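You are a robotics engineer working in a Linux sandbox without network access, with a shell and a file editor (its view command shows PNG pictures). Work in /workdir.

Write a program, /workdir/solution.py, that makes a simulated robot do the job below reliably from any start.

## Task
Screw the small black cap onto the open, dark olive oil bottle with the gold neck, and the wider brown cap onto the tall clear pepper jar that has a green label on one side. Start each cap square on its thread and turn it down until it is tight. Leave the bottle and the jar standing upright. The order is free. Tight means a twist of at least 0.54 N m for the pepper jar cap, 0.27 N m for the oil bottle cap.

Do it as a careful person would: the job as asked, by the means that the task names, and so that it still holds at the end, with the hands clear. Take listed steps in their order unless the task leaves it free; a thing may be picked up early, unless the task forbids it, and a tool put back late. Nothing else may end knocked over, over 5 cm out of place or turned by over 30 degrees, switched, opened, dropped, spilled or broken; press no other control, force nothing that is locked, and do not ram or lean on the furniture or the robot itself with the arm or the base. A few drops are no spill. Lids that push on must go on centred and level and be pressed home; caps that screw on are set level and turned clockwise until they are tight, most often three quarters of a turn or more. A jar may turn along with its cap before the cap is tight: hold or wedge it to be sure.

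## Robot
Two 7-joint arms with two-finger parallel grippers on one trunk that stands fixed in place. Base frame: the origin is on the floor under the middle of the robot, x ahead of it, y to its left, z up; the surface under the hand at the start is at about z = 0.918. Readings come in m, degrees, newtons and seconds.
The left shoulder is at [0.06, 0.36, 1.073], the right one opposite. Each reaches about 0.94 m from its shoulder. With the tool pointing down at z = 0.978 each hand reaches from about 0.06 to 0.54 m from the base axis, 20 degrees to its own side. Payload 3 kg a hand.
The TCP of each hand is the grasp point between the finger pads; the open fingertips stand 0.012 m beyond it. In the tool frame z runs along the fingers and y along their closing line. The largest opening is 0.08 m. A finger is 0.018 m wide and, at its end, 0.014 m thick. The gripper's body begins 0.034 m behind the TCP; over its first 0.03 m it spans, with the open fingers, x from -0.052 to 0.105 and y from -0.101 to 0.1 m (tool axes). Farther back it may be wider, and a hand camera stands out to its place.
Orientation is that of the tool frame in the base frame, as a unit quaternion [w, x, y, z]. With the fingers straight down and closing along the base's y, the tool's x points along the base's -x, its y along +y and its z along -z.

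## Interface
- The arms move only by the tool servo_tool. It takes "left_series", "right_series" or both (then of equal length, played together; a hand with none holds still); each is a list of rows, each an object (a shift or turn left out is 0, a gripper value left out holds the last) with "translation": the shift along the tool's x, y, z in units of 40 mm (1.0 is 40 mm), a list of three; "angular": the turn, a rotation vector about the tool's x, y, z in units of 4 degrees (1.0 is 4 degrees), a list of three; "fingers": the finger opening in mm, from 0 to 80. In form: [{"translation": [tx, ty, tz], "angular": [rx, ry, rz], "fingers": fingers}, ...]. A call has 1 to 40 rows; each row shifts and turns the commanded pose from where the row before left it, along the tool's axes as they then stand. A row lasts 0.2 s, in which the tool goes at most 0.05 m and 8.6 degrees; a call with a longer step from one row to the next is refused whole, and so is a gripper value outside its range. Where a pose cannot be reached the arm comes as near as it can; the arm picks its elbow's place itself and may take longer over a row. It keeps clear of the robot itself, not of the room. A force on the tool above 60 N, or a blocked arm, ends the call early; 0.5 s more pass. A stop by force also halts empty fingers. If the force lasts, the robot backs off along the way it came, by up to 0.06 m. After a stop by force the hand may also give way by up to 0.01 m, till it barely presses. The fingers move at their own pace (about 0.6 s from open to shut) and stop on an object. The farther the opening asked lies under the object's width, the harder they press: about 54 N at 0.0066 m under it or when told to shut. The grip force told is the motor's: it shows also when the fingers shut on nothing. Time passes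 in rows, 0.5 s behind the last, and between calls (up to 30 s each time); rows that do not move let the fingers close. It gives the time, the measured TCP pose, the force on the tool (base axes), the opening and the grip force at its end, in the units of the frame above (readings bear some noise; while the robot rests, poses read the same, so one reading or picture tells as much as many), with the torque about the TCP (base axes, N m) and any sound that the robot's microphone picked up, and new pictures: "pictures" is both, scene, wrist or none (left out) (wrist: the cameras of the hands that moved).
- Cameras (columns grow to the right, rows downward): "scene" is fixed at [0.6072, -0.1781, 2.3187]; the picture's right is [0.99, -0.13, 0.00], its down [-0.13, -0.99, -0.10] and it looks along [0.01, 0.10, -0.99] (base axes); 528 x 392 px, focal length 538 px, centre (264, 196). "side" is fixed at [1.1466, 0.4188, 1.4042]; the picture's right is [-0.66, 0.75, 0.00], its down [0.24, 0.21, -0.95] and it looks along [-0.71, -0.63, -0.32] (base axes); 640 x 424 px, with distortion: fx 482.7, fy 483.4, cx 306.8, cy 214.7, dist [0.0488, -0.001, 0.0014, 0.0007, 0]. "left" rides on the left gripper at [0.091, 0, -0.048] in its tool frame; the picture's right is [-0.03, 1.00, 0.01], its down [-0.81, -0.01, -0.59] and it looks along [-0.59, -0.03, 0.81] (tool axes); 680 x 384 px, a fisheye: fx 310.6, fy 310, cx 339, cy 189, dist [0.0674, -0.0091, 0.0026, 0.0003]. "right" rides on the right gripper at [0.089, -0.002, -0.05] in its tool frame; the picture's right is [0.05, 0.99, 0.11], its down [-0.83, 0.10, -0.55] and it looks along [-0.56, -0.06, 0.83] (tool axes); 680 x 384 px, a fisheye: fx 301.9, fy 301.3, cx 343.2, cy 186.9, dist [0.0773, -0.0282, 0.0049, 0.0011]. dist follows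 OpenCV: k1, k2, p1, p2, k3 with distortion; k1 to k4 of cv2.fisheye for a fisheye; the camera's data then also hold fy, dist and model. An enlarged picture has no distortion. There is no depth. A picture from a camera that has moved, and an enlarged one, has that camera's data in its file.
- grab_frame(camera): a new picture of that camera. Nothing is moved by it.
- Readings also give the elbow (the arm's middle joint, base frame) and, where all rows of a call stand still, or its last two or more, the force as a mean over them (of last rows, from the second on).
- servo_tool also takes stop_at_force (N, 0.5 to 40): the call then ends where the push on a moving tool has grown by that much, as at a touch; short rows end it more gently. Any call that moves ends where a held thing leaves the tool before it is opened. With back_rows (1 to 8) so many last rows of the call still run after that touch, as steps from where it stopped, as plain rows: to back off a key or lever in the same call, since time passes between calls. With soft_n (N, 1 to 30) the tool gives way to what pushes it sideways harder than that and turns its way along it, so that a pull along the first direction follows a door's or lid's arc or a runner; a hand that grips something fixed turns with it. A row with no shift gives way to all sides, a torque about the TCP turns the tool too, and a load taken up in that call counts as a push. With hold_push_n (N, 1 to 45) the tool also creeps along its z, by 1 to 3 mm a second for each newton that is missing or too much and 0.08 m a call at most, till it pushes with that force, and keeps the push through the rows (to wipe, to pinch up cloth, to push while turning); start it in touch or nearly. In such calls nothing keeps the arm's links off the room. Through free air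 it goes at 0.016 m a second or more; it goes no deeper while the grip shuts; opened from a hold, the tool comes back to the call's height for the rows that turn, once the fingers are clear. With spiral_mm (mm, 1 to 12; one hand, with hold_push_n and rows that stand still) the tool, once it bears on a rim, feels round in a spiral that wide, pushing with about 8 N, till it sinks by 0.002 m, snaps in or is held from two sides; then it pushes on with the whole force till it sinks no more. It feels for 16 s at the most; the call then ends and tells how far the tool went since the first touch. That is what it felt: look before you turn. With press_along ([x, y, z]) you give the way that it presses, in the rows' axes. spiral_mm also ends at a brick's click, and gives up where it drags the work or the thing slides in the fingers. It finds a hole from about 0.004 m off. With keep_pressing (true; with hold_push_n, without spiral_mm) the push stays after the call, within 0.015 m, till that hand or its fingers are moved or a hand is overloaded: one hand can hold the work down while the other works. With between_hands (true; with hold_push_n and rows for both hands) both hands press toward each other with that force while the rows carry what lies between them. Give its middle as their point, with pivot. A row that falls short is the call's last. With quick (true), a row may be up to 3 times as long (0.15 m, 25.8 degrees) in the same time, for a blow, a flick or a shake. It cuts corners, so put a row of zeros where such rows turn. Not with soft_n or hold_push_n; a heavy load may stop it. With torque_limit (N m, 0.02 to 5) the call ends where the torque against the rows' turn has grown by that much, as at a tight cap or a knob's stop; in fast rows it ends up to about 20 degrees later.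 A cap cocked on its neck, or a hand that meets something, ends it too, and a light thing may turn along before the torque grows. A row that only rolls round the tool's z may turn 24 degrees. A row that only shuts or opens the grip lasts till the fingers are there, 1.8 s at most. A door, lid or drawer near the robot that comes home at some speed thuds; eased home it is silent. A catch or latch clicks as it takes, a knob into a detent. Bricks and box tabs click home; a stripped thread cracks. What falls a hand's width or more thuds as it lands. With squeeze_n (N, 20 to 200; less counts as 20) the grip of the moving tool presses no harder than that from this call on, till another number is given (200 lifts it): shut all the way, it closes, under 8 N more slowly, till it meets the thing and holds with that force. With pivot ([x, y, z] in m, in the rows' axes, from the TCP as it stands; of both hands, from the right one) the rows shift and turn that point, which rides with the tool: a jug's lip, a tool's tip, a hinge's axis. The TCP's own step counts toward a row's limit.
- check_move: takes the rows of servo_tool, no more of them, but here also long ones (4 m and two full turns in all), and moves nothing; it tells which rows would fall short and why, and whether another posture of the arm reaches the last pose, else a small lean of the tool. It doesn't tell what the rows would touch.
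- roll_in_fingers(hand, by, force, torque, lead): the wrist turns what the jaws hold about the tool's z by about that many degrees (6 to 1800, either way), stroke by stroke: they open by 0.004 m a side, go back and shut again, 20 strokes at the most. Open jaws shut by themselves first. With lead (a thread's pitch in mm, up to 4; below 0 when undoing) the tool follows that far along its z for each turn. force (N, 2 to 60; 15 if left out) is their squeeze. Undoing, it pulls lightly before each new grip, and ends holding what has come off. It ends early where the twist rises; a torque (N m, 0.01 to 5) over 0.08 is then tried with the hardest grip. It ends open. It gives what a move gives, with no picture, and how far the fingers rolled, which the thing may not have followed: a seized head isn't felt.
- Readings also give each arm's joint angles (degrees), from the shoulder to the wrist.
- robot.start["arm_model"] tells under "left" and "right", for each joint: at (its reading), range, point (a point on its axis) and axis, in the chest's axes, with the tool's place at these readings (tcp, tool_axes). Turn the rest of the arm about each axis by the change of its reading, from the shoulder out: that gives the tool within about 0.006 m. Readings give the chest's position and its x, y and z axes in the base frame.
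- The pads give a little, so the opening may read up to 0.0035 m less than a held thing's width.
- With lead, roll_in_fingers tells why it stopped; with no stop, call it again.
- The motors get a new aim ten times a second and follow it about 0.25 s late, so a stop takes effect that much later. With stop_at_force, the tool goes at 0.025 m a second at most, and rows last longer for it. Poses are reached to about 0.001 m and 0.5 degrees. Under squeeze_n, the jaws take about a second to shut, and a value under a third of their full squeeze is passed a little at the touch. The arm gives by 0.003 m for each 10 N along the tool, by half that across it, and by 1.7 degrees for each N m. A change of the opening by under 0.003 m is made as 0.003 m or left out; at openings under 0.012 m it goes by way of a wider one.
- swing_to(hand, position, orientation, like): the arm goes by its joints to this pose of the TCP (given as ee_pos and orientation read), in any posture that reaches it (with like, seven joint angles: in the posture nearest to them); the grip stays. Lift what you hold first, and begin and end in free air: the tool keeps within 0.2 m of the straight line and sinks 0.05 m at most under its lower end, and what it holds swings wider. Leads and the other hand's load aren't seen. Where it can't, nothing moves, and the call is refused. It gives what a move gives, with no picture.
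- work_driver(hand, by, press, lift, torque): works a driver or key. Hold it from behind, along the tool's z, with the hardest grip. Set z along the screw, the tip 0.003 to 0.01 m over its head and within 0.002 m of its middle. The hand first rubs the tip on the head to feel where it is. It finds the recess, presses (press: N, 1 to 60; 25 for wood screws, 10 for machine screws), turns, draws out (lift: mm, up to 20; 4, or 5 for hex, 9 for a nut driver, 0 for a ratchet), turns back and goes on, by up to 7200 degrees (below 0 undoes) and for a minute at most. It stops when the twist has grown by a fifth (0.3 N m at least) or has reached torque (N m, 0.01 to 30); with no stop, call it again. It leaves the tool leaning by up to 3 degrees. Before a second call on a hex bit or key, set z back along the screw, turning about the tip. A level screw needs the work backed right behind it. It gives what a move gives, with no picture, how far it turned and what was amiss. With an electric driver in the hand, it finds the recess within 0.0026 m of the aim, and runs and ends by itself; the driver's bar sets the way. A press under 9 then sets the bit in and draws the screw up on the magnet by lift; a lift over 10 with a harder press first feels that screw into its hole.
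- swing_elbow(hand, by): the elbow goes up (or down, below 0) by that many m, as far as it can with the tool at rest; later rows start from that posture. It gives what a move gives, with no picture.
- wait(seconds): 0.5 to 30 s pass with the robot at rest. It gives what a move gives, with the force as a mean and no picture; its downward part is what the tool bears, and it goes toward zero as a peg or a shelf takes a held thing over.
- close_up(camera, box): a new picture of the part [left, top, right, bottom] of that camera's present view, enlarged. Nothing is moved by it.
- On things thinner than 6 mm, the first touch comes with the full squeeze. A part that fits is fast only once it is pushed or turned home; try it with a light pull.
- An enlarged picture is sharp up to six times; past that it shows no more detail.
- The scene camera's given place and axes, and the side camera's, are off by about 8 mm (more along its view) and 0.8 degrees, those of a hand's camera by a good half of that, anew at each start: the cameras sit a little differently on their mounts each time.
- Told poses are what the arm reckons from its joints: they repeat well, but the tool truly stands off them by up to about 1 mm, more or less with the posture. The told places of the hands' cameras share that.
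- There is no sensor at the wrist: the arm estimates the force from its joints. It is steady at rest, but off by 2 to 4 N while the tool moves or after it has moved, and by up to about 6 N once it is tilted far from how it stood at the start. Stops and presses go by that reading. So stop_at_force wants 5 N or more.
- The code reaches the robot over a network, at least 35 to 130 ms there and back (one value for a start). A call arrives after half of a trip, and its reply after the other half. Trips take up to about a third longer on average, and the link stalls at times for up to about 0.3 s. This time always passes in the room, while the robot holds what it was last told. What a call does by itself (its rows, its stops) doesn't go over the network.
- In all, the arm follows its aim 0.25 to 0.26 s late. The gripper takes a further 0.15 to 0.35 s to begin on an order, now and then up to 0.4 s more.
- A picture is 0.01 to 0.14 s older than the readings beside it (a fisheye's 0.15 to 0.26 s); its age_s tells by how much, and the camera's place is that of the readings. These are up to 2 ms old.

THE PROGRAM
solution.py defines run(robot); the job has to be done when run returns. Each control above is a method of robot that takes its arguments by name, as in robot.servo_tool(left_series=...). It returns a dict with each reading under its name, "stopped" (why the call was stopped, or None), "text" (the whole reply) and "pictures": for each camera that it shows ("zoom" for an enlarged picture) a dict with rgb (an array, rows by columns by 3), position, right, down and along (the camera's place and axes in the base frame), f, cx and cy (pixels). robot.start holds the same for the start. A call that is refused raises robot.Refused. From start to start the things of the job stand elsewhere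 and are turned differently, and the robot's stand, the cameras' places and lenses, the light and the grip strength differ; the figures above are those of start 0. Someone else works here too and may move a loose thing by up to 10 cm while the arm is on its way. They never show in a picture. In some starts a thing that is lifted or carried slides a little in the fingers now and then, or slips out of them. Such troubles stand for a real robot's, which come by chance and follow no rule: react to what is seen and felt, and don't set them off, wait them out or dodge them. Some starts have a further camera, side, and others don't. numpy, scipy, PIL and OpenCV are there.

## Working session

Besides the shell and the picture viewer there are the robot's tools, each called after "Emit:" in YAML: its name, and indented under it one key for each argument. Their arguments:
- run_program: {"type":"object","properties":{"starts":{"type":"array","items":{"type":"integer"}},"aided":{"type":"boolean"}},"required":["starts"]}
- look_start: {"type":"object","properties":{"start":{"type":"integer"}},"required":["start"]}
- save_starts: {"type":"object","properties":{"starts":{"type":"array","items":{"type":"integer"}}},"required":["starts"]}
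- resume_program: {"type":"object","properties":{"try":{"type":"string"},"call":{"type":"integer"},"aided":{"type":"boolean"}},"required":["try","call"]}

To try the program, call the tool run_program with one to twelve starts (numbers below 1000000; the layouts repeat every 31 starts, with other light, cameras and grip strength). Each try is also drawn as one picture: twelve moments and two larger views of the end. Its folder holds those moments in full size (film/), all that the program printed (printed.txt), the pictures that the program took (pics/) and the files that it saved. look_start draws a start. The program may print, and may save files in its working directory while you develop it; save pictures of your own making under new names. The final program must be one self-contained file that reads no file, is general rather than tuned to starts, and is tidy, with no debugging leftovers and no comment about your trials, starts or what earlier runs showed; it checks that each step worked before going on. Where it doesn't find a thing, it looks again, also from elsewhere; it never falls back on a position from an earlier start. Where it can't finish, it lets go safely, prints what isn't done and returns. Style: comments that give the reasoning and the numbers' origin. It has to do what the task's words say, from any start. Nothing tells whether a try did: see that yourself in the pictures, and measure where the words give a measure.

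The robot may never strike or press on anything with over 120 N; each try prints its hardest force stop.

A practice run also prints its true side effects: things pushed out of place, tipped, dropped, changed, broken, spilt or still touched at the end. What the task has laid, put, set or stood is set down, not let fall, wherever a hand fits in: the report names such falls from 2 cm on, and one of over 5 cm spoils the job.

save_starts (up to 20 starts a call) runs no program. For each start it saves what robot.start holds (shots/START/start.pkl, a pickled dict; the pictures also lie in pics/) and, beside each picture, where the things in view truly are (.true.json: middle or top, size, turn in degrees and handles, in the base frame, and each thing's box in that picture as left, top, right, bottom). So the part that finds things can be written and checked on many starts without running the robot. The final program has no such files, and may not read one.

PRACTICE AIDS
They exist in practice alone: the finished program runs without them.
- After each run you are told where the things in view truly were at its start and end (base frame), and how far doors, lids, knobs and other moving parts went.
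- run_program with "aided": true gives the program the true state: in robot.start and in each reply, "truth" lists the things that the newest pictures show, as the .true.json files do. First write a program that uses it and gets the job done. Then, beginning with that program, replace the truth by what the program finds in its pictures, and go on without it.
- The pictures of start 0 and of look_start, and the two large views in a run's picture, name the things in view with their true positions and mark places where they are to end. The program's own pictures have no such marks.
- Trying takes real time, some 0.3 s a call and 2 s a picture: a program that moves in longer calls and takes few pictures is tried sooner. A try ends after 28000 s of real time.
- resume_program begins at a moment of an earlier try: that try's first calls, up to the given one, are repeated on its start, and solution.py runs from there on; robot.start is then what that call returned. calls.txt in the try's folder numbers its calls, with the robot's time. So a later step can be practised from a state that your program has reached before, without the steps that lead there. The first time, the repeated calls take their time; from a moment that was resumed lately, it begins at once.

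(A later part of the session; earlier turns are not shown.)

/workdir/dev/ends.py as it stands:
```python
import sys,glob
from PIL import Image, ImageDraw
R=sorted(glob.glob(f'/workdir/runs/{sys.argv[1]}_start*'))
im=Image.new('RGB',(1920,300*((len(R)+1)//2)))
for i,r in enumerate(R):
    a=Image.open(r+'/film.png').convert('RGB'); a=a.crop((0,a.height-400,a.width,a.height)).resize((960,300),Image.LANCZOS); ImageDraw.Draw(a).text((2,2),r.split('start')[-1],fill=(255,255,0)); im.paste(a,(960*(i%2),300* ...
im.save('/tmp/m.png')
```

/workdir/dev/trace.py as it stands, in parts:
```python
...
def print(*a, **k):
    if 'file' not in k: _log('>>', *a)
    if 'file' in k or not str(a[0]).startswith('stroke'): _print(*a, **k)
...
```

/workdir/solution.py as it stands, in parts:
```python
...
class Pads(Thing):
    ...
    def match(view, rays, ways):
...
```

View /tmp/m082.png

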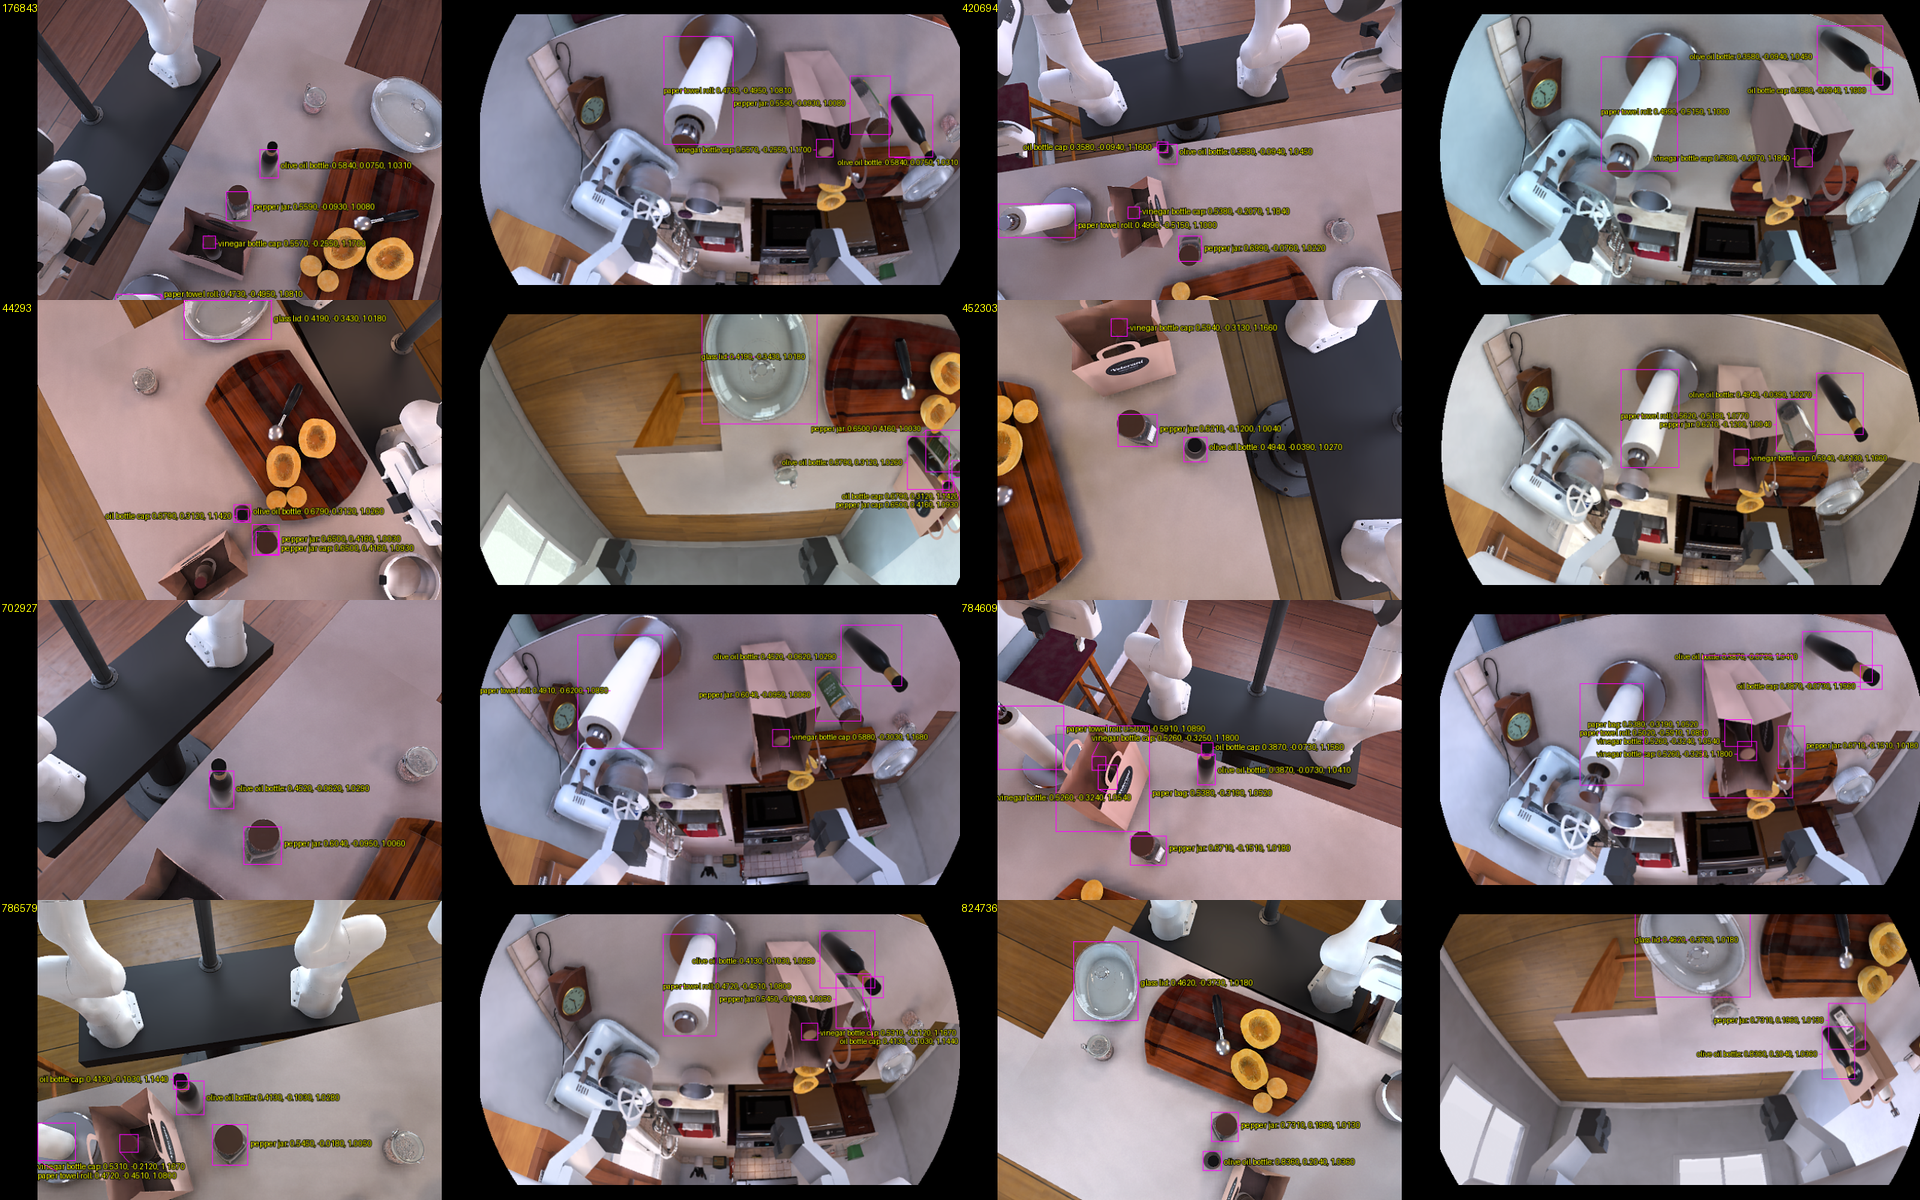

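Emit:
run_program:
  starts: [202670,77956,789054,161035,846675,668608,25762]

```text
start 202670: the program ran to its end; ended at 441 s after 243 calls; force stops 0; side effects: none; picture: runs/083_start202670/film.png
truly, at the start (base frame, m): olive oil bottle middle [0.463, -0.063, 1.041], turned -52.0 degrees; pepper jar middle [0.614, -0.045, 1.018], turned -9.0 degrees; vinegar bottle cap middle [0.564, -0.332, 1.18], turned -154.0 degrees; paper bag middle [0.575, -0.325, 1.052]; vinegar bottle middle [0.564, -0.331, 1.054], turned -154.0 degrees; paper towel roll middle [0.477, -0.561, 1.079], turned -79.0 degrees
truly, at the end (base frame, m): olive oil bottle middle [0.463, -0.065, 1.041], turned -52.0 degrees; pepper jar middle [0.615, -0.047, 1.018], turned -7.0 degrees; vinegar bottle cap middle [0.564, -0.332, 1.18], turned -154.0 degrees; paper towel roll middle [0.477, -0.561, 1.079], turned -79.0 degrees; paper bag middle [0.575, -0.325, 1.052]
truly, parts that move: salt jar lid turns from 0 (shut) to 125 (open) degrees: -0 at the start, -0 to -0 on the way, -0 at the end; salt jar clasp turns from 0 (shut) to 100 (open) degrees: 0 at the start, 0 to 0 on the way, 0 at the end
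The black cap is tight on the oil bottle: 0.57 N m after 272 degrees.
The brown cap is tight on the pepper jar: 0.86 N m after 273 degrees.

start 77956: the program ran to its end; ended at 499 s after 305 calls; force stops 0; side effects: none; picture: runs/083_start77956/film.png
truly, at the start (base frame, m): olive oil bottle middle [0.677, 0.406, 1.032], turned -161.0 degrees; pepper jar middle [0.708, 0.292, 1.009], turned 75.0 degrees; squash half middle [0.378, 0.214, 0.991], turned 55.0 degrees; squash end middle [0.515, 0.354, 0.962], turned 51.0 degrees; ice cream scoop middle [0.419, 0.091, 0.966], turned 37.0 degrees; squash half middle [0.513, 0.248, 0.985], turned 61.0 degrees; glass lid middle [0.434, -0.304, 1.022], turned 175.0 degrees; squash end middle [0.579, 0.336, 0.961], turned 13.0 degrees
truly, at the end (base frame, m): olive oil bottle middle [0.678, 0.408, 1.032], turned -163.0 degrees; pepper jar middle [0.709, 0.292, 1.009], turned 74.0 degrees; oil bottle cap middle [0.678, 0.408, 1.148], turned 23.0 degrees; glass lid middle [0.434, -0.304, 1.022], turned 175.0 degrees
truly, parts that move: salt jar lid turns from 0 (shut) to 125 (open) degrees: -0 at the start, -0 to -0 on the way, -0 at the end; salt jar clasp turns from 0 (shut) to 100 (open) degrees: 0 at the start, 0 to 0 on the way, 0 at the end; pan cupboard first drawer slides from 0 (shut) to 380 (open) mm: 0 at the start, 0 to 0 on the way, 0 at the end
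The brown cap is tight on the pepper jar: 1.03 N m after 272 degrees.
The black cap is tight on the oil bottle: 0.71 N m after 275 degrees.

start 789054: the program ran to its end; ended at 371 s after 241 calls; force stops 0; side effects: none; picture: runs/083_start789054/film.png
truly, at the start (base frame, m): olive oil bottle middle [0.585, -0.133, 1.042], turned -47.0 degrees; pepper jar middle [0.672, -0.028, 1.019], turned 13.0 degrees; vinegar bottle cap middle [0.72, -0.203, 1.181], turned -161.0 degrees; paper bag middle [0.732, -0.197, 1.053]; vinegar bottle middle [0.72, -0.202, 1.054], turned -161.0 degrees; paper towel roll middle [0.696, -0.437, 1.09], turned -102.0 degrees
truly, at the end (base frame, m): olive oil bottle middle [0.584, -0.133, 1.042], turned -47.0 degrees; pepper jar middle [0.672, -0.028, 1.019], turned 12.0 degrees; oil bottle cap middle [0.584, -0.133, 1.157], turned -18.0 degrees
truly, parts that move: salt jar lid turns from 0 (shut) to 125 (open) degrees: -0 at the start, -0 to -0 on the way, -0 at the end; salt jar clasp turns from 0 (shut) to 100 (open) degrees: 0 at the start, 0 to 0 on the way, 0 at the end
The black cap is tight on the oil bottle: 0.72 N m after 272 degrees.
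The brown cap is tight on the pepper jar: 0.99 N m after 274 degrees.

start 161035: the program ran to its end; ended at 827 s after 462 calls; force stops 0; side effects: none; picture: runs/083_start161035/film.png
truly, at the start (base frame, m): olive oil bottle middle [0.908, 0.072, 1.037], turned -18.0 degrees; pepper jar middle [0.733, 0.243, 1.014], turned 134.0 degrees; squash half middle [0.396, 0.169, 0.993], turned 47.0 degrees; squash half middle [0.534, 0.184, 0.989], turned 53.0 degrees; squash end middle [0.551, 0.288, 0.966], turned 43.0 degrees; ice cream scoop middle [0.42, 0.04, 0.971], turned 30.0 degrees; squash end middle [0.612, 0.262, 0.966], turned 5.0 degrees; glass lid middle [0.4, -0.349, 1.03], turned -164.0 degrees; carving board middle [0.457, 0.095, 0.935], turned 90.0 degrees
truly, at the end (base frame, m): olive oil bottle middle [0.906, 0.072, 1.037], turned -23.0 degrees; pepper jar middle [0.721, 0.236, 1.014], turned 134.0 degrees; glass lid middle [0.4, -0.349, 1.03], turned -164.0 degrees
truly, parts that move: salt jar lid turns from 0 (shut) to 125 (open) degrees: -0 at the start, -0 to -0 on the way, -0 at the end; salt jar clasp turns from 0 (shut) to 100 (open) degrees: 0 at the start, 0 to 0 on the way, 0 at the end; mixer speed dial turns from 0 (shut) to 120 (open) degrees: 0 at the start, 0 to 0 on the way, 0 at the end; food cupboard left door turns from 0 (shut) to 92 (open) degrees: 0 at the start, 0 to 0 on the way, 0 at the end
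The brown cap is tight on the pepper jar: 1.15 N m after 272 degrees.
Looking again, since the left arm was stopped: stopped in row 8 (left hand): the held thing left the tool; the commanded pose is now the measured one.
Looking again, since the black cap did not go over the neck.
The black cap is tight on the oil bottle: 0.54 N m after 272 degrees.

start 846675: the program ran to its end; ended at 508 s after 280 calls; force stops 0; side effects: none; picture: runs/083_start846675/film.png
truly, at the start (base frame, m): olive oil bottle middle [0.386, -0.099, 1.026], turned -124.0 degrees; pepper jar middle [0.519, -0.039, 1.003], turned 14.0 degrees; vinegar bottle cap middle [0.47, -0.312, 1.166], turned -153.0 degrees; paper bag middle [0.481, -0.305, 1.038]; vinegar bottle middle [0.47, -0.312, 1.039], turned -153.0 degrees; paper towel roll middle [0.401, -0.527, 1.085], turned -123.0 degrees; salt jar clasp middle [0.557, 0.385, 0.991], turned to 0.0 degrees (shut 0.0, open 100.0); salt jar lid middle [0.596, 0.368, 0.985], turned to -0.0 degrees (shut 0.0, open 125.0); oil bottle cap middle [0.564, 0.1, 0.914], turned -86.0 degrees
truly, at the end (base frame, m): olive oil bottle middle [0.386, -0.098, 1.026], turned -125.0 degrees; pepper jar middle [0.52, -0.039, 1.003], turned 14.0 degrees; vinegar bottle cap middle [0.47, -0.312, 1.166], turned -153.0 degrees; paper towel roll middle [0.401, -0.527, 1.085], turned -123.0 degrees; oil bottle cap middle [0.386, -0.098, 1.142], turned -79.0 degrees; paper bag middle [0.481, -0.305, 1.038]; vinegar bottle middle [0.47, -0.312, 1.039], turned -153.0 degrees
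truly, parts that move: salt jar clasp turns from 0 (shut) to 100 (open) degrees: 0 at the start, 0 to 0 on the way, 0 at the end; salt jar lid turns from 0 (shut) to 125 (open) degrees: -0 at the start, -0 to -0 on the way, -0 at the end; food cupboard right door turns from 0 (shut) to 105 (open) degrees: 0 at the start, 0 to 0 on the way, 0 at the end
The black cap is tight on the oil bottle: 0.78 N m after 269 degrees.
The brown cap is tight on the pepper jar: 0.98 N m after 273 degrees.
Looking again, since the right arm was stopped: stopped in row 9 (right hand): the held thing left the tool; the commanded pose is now the measured one.

start 668608: the program ran to its end; ended at 453 s after 261 calls; force stops 0; side effects: none; picture: runs/083_start668608/film.png
truly, at the start (base frame, m): olive oil bottle middle [0.527, -0.195, 1.04], turned 125.0 degrees; pepper jar middle [0.792, -0.124, 1.017], turned 151.0 degrees; vinegar bottle cap middle [0.646, -0.301, 1.179], turned -153.0 degrees; paper bag middle [0.657, -0.294, 1.051]; vinegar bottle middle [0.646, -0.301, 1.053], turned -153.0 degrees
truly, at the end (base frame, m): olive oil bottle middle [0.528, -0.194, 1.04], turned 124.0 degrees; pepper jar middle [0.793, -0.124, 1.017], turned 151.0 degrees; oil bottle cap middle [0.528, -0.194, 1.155], turned -48.0 degrees; vinegar bottle cap middle [0.646, -0.301, 1.179], turned -153.0 degrees
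truly, parts that move: salt jar clasp turns from 0 (shut) to 100 (open) degrees: 0 at the start, 0 to 0 on the way, 0 at the end; salt jar lid turns from 0 (shut) to 125 (open) degrees: -0 at the start, -0 to -0 on the way, -0 at the end
The black cap is tight on the oil bottle: 0.69 N m after 269 degrees.
The brown cap is tight on the pepper jar: 1.24 N m after 271 degrees.

start 25762: the program ran to its end; ended at 434 s after 259 calls; force stops 0; side effects: none; picture: runs/083_start25762/film.png
truly, at the start (base frame, m): olive oil bottle middle [0.433, 0.085, 1.026], turned 43.0 degrees; pepper jar middle [0.676, -0.07, 1.003], turned 0.0 degrees; vinegar bottle cap middle [0.553, -0.223, 1.165], turned -156.0 degrees; paper bag middle [0.564, -0.216, 1.037]; vinegar bottle middle [0.553, -0.222, 1.038], turned -156.0 degrees; salt jar clasp middle [0.648, 0.446, 0.99], turned to 0.0 degrees (shut 0.0, open 100.0); oil bottle cap middle [0.616, 0.169, 0.914], turned -102.0 degrees; salt jar lid middle [0.69, 0.455, 0.984], turned to -0.0 degrees (shut 0.0, open 125.0); paper towel roll middle [0.457, -0.506, 1.073], turned -60.0 degrees; squash end middle [0.844, -0.12, 0.954], turned -166.0 degrees; pepper jar cap middle [0.71, 0.021, 0.916], turned -129.0 degrees
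truly, at the end (base frame, m): olive oil bottle middle [0.433, 0.086, 1.026], turned 42.0 degrees; pepper jar middle [0.673, -0.055, 1.003], turned -1.0 degrees; vinegar bottle cap middle [0.553, -0.223, 1.165], turned -156.0 degrees; paper towel roll middle [0.457, -0.506, 1.073], turned -60.0 degrees; oil bottle cap middle [0.433, 0.086, 1.141], turned 32.0 degrees
truly, parts that move: salt jar clasp turns from 0 (shut) to 100 (open) degrees: 0 at the start, 0 to 0 on the way, 0 at the end; salt jar lid turns from 0 (shut) to 125 (open) degrees: -0 at the start, -0 to -0 on the way, -0 at the end; food cupboard right door turns from 0 (shut) to 105 (open) degrees: 0 at the start, 0 to 0 on the way, 0 at the end
The black cap is tight on the oil bottle: 0.59 N m after 275 degrees.
The brown cap is tight on the pepper jar: 1.11 N m after 274 degrees.
```

```bash
cd /workdir && python dev/ends.py 083 && cp /tmp/m.png /tmp/m083.png; cmp solution.py out/final_v4.py && echo same; grep -h "is tight" runs/08[0-3]_*/printed.txt | python -c "
import sys,re,collections
d=collections.defaultdict(list)
for l in sys.stdin:
    m=re.match(r'The (\w+) cap.*: ([\d.]+) N m after (\d+)',l); d[m[1]].append((float(m[2]),int(m[3])))
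for k,v in d.items(): print(k,len(v),min(a for a,_ in v),max(a for a,_ in v),min(b for _,b in v),max(b for _,b in v))
"; grep -H -v "is tight" runs/08[0-3]_*/printed.txt | cut -c1-170; grep -n -i -E "#.*(trial|start [0-9]|run [0-9]|earlier|debug|todo:)" solution.py; grep -n "print(" solution.py | cut -c1-140
```

```text
same
black 31 0.48 0.81 268 279
brown 31 0.74 1.24 263 274
runs/080_start274657/printed.txt:Looking again, since the pepper jar is not where it should be.
runs/081_start162045/printed.txt:Looking again, since the left arm was stopped: stopped in row 5 (left hand): the held thing left the tool; the commanded pose is now the 
runs/081_start162045/printed.txt:Looking again, since the left arm was stopped: stopped in row 8 (left hand): the held thing left the tool; the commanded pose is now the 
runs/081_start162045/printed.txt:Looking again, since the black cap did not go over the neck.
runs/081_start270368/printed.txt:Looking again, since the left arm was stopped: stopped in row 7 (left hand): the held thing left the tool; the commanded pose is now the 
runs/081_start270368/printed.txt:Looking again, since the left arm was stopped: stopped in row 5 (left hand): the held thing left the tool; the commanded pose is now the 
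runs/081_start270368/printed.txt:Looking again, since no clear way for the right arm.
runs/082_start824736/printed.txt:Looking again, since the oil bottle is not where it should be.
runs/083_start161035/printed.txt:Looking again, since the left arm was stopped: stopped in row 8 (left hand): the held thing left the tool; the commanded pose is now the 
runs/083_start161035/printed.txt:Looking again, since the black cap did not go over the neck.
runs/083_start846675/printed.txt:Looking again, since the right arm was stopped: stopped in row 9 (right hand): the held thing left the tool; the commanded pose is now th
1394:                print(f"The {thing.name} is not to be seen standing on the counter.")
1741:        print(f"The {cap.name} is tight on the {vessel.name}: {twist:.2f} N m after {vessel.wound:.0f} degrees.")
1840:            print(f"Looking again, since {trouble}.")
1844:            print("Not done:", "; ".join(job.left_to_do() + [str(caught)]))
1855:    print("Not done:", "; ".join(job.left_to_do()))
```

View /tmp/m083.png

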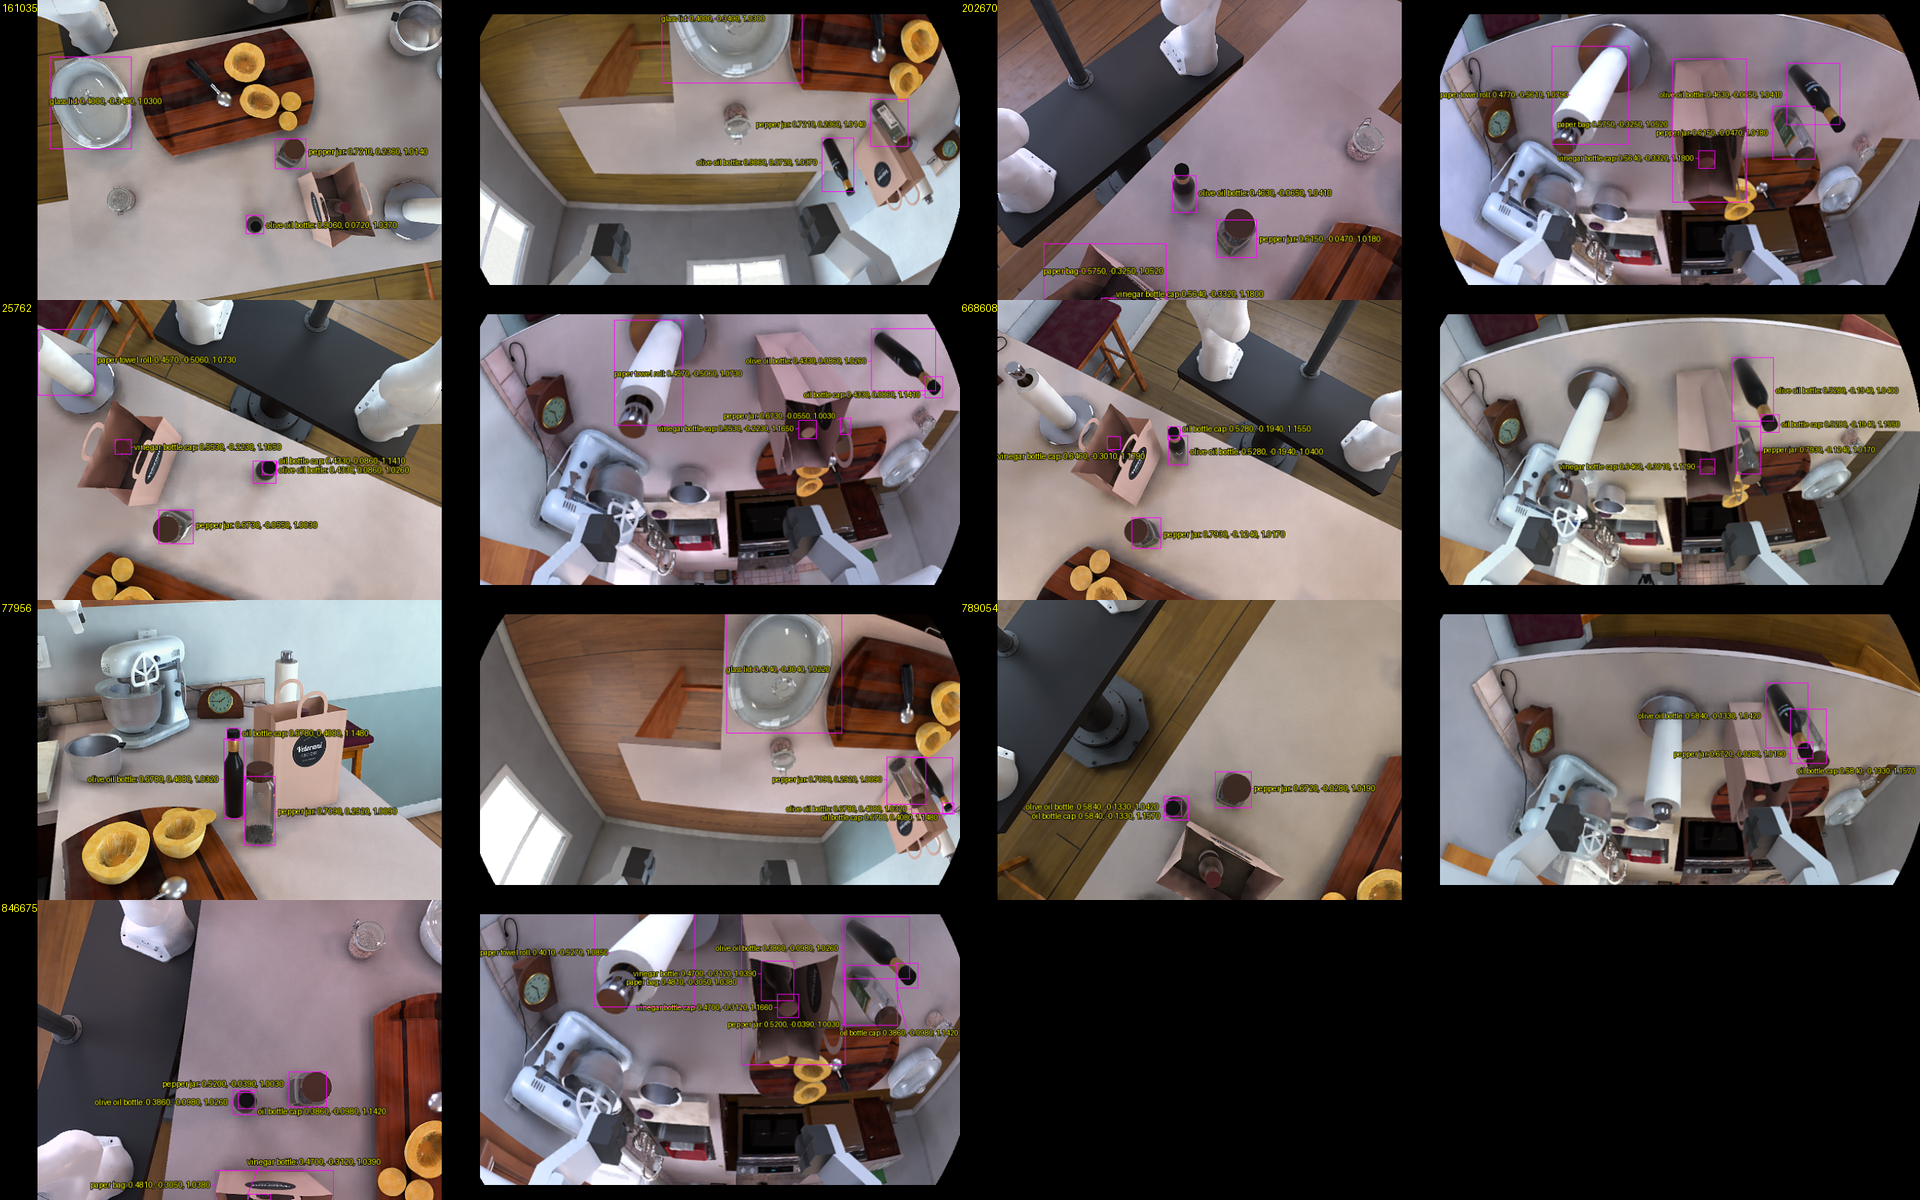

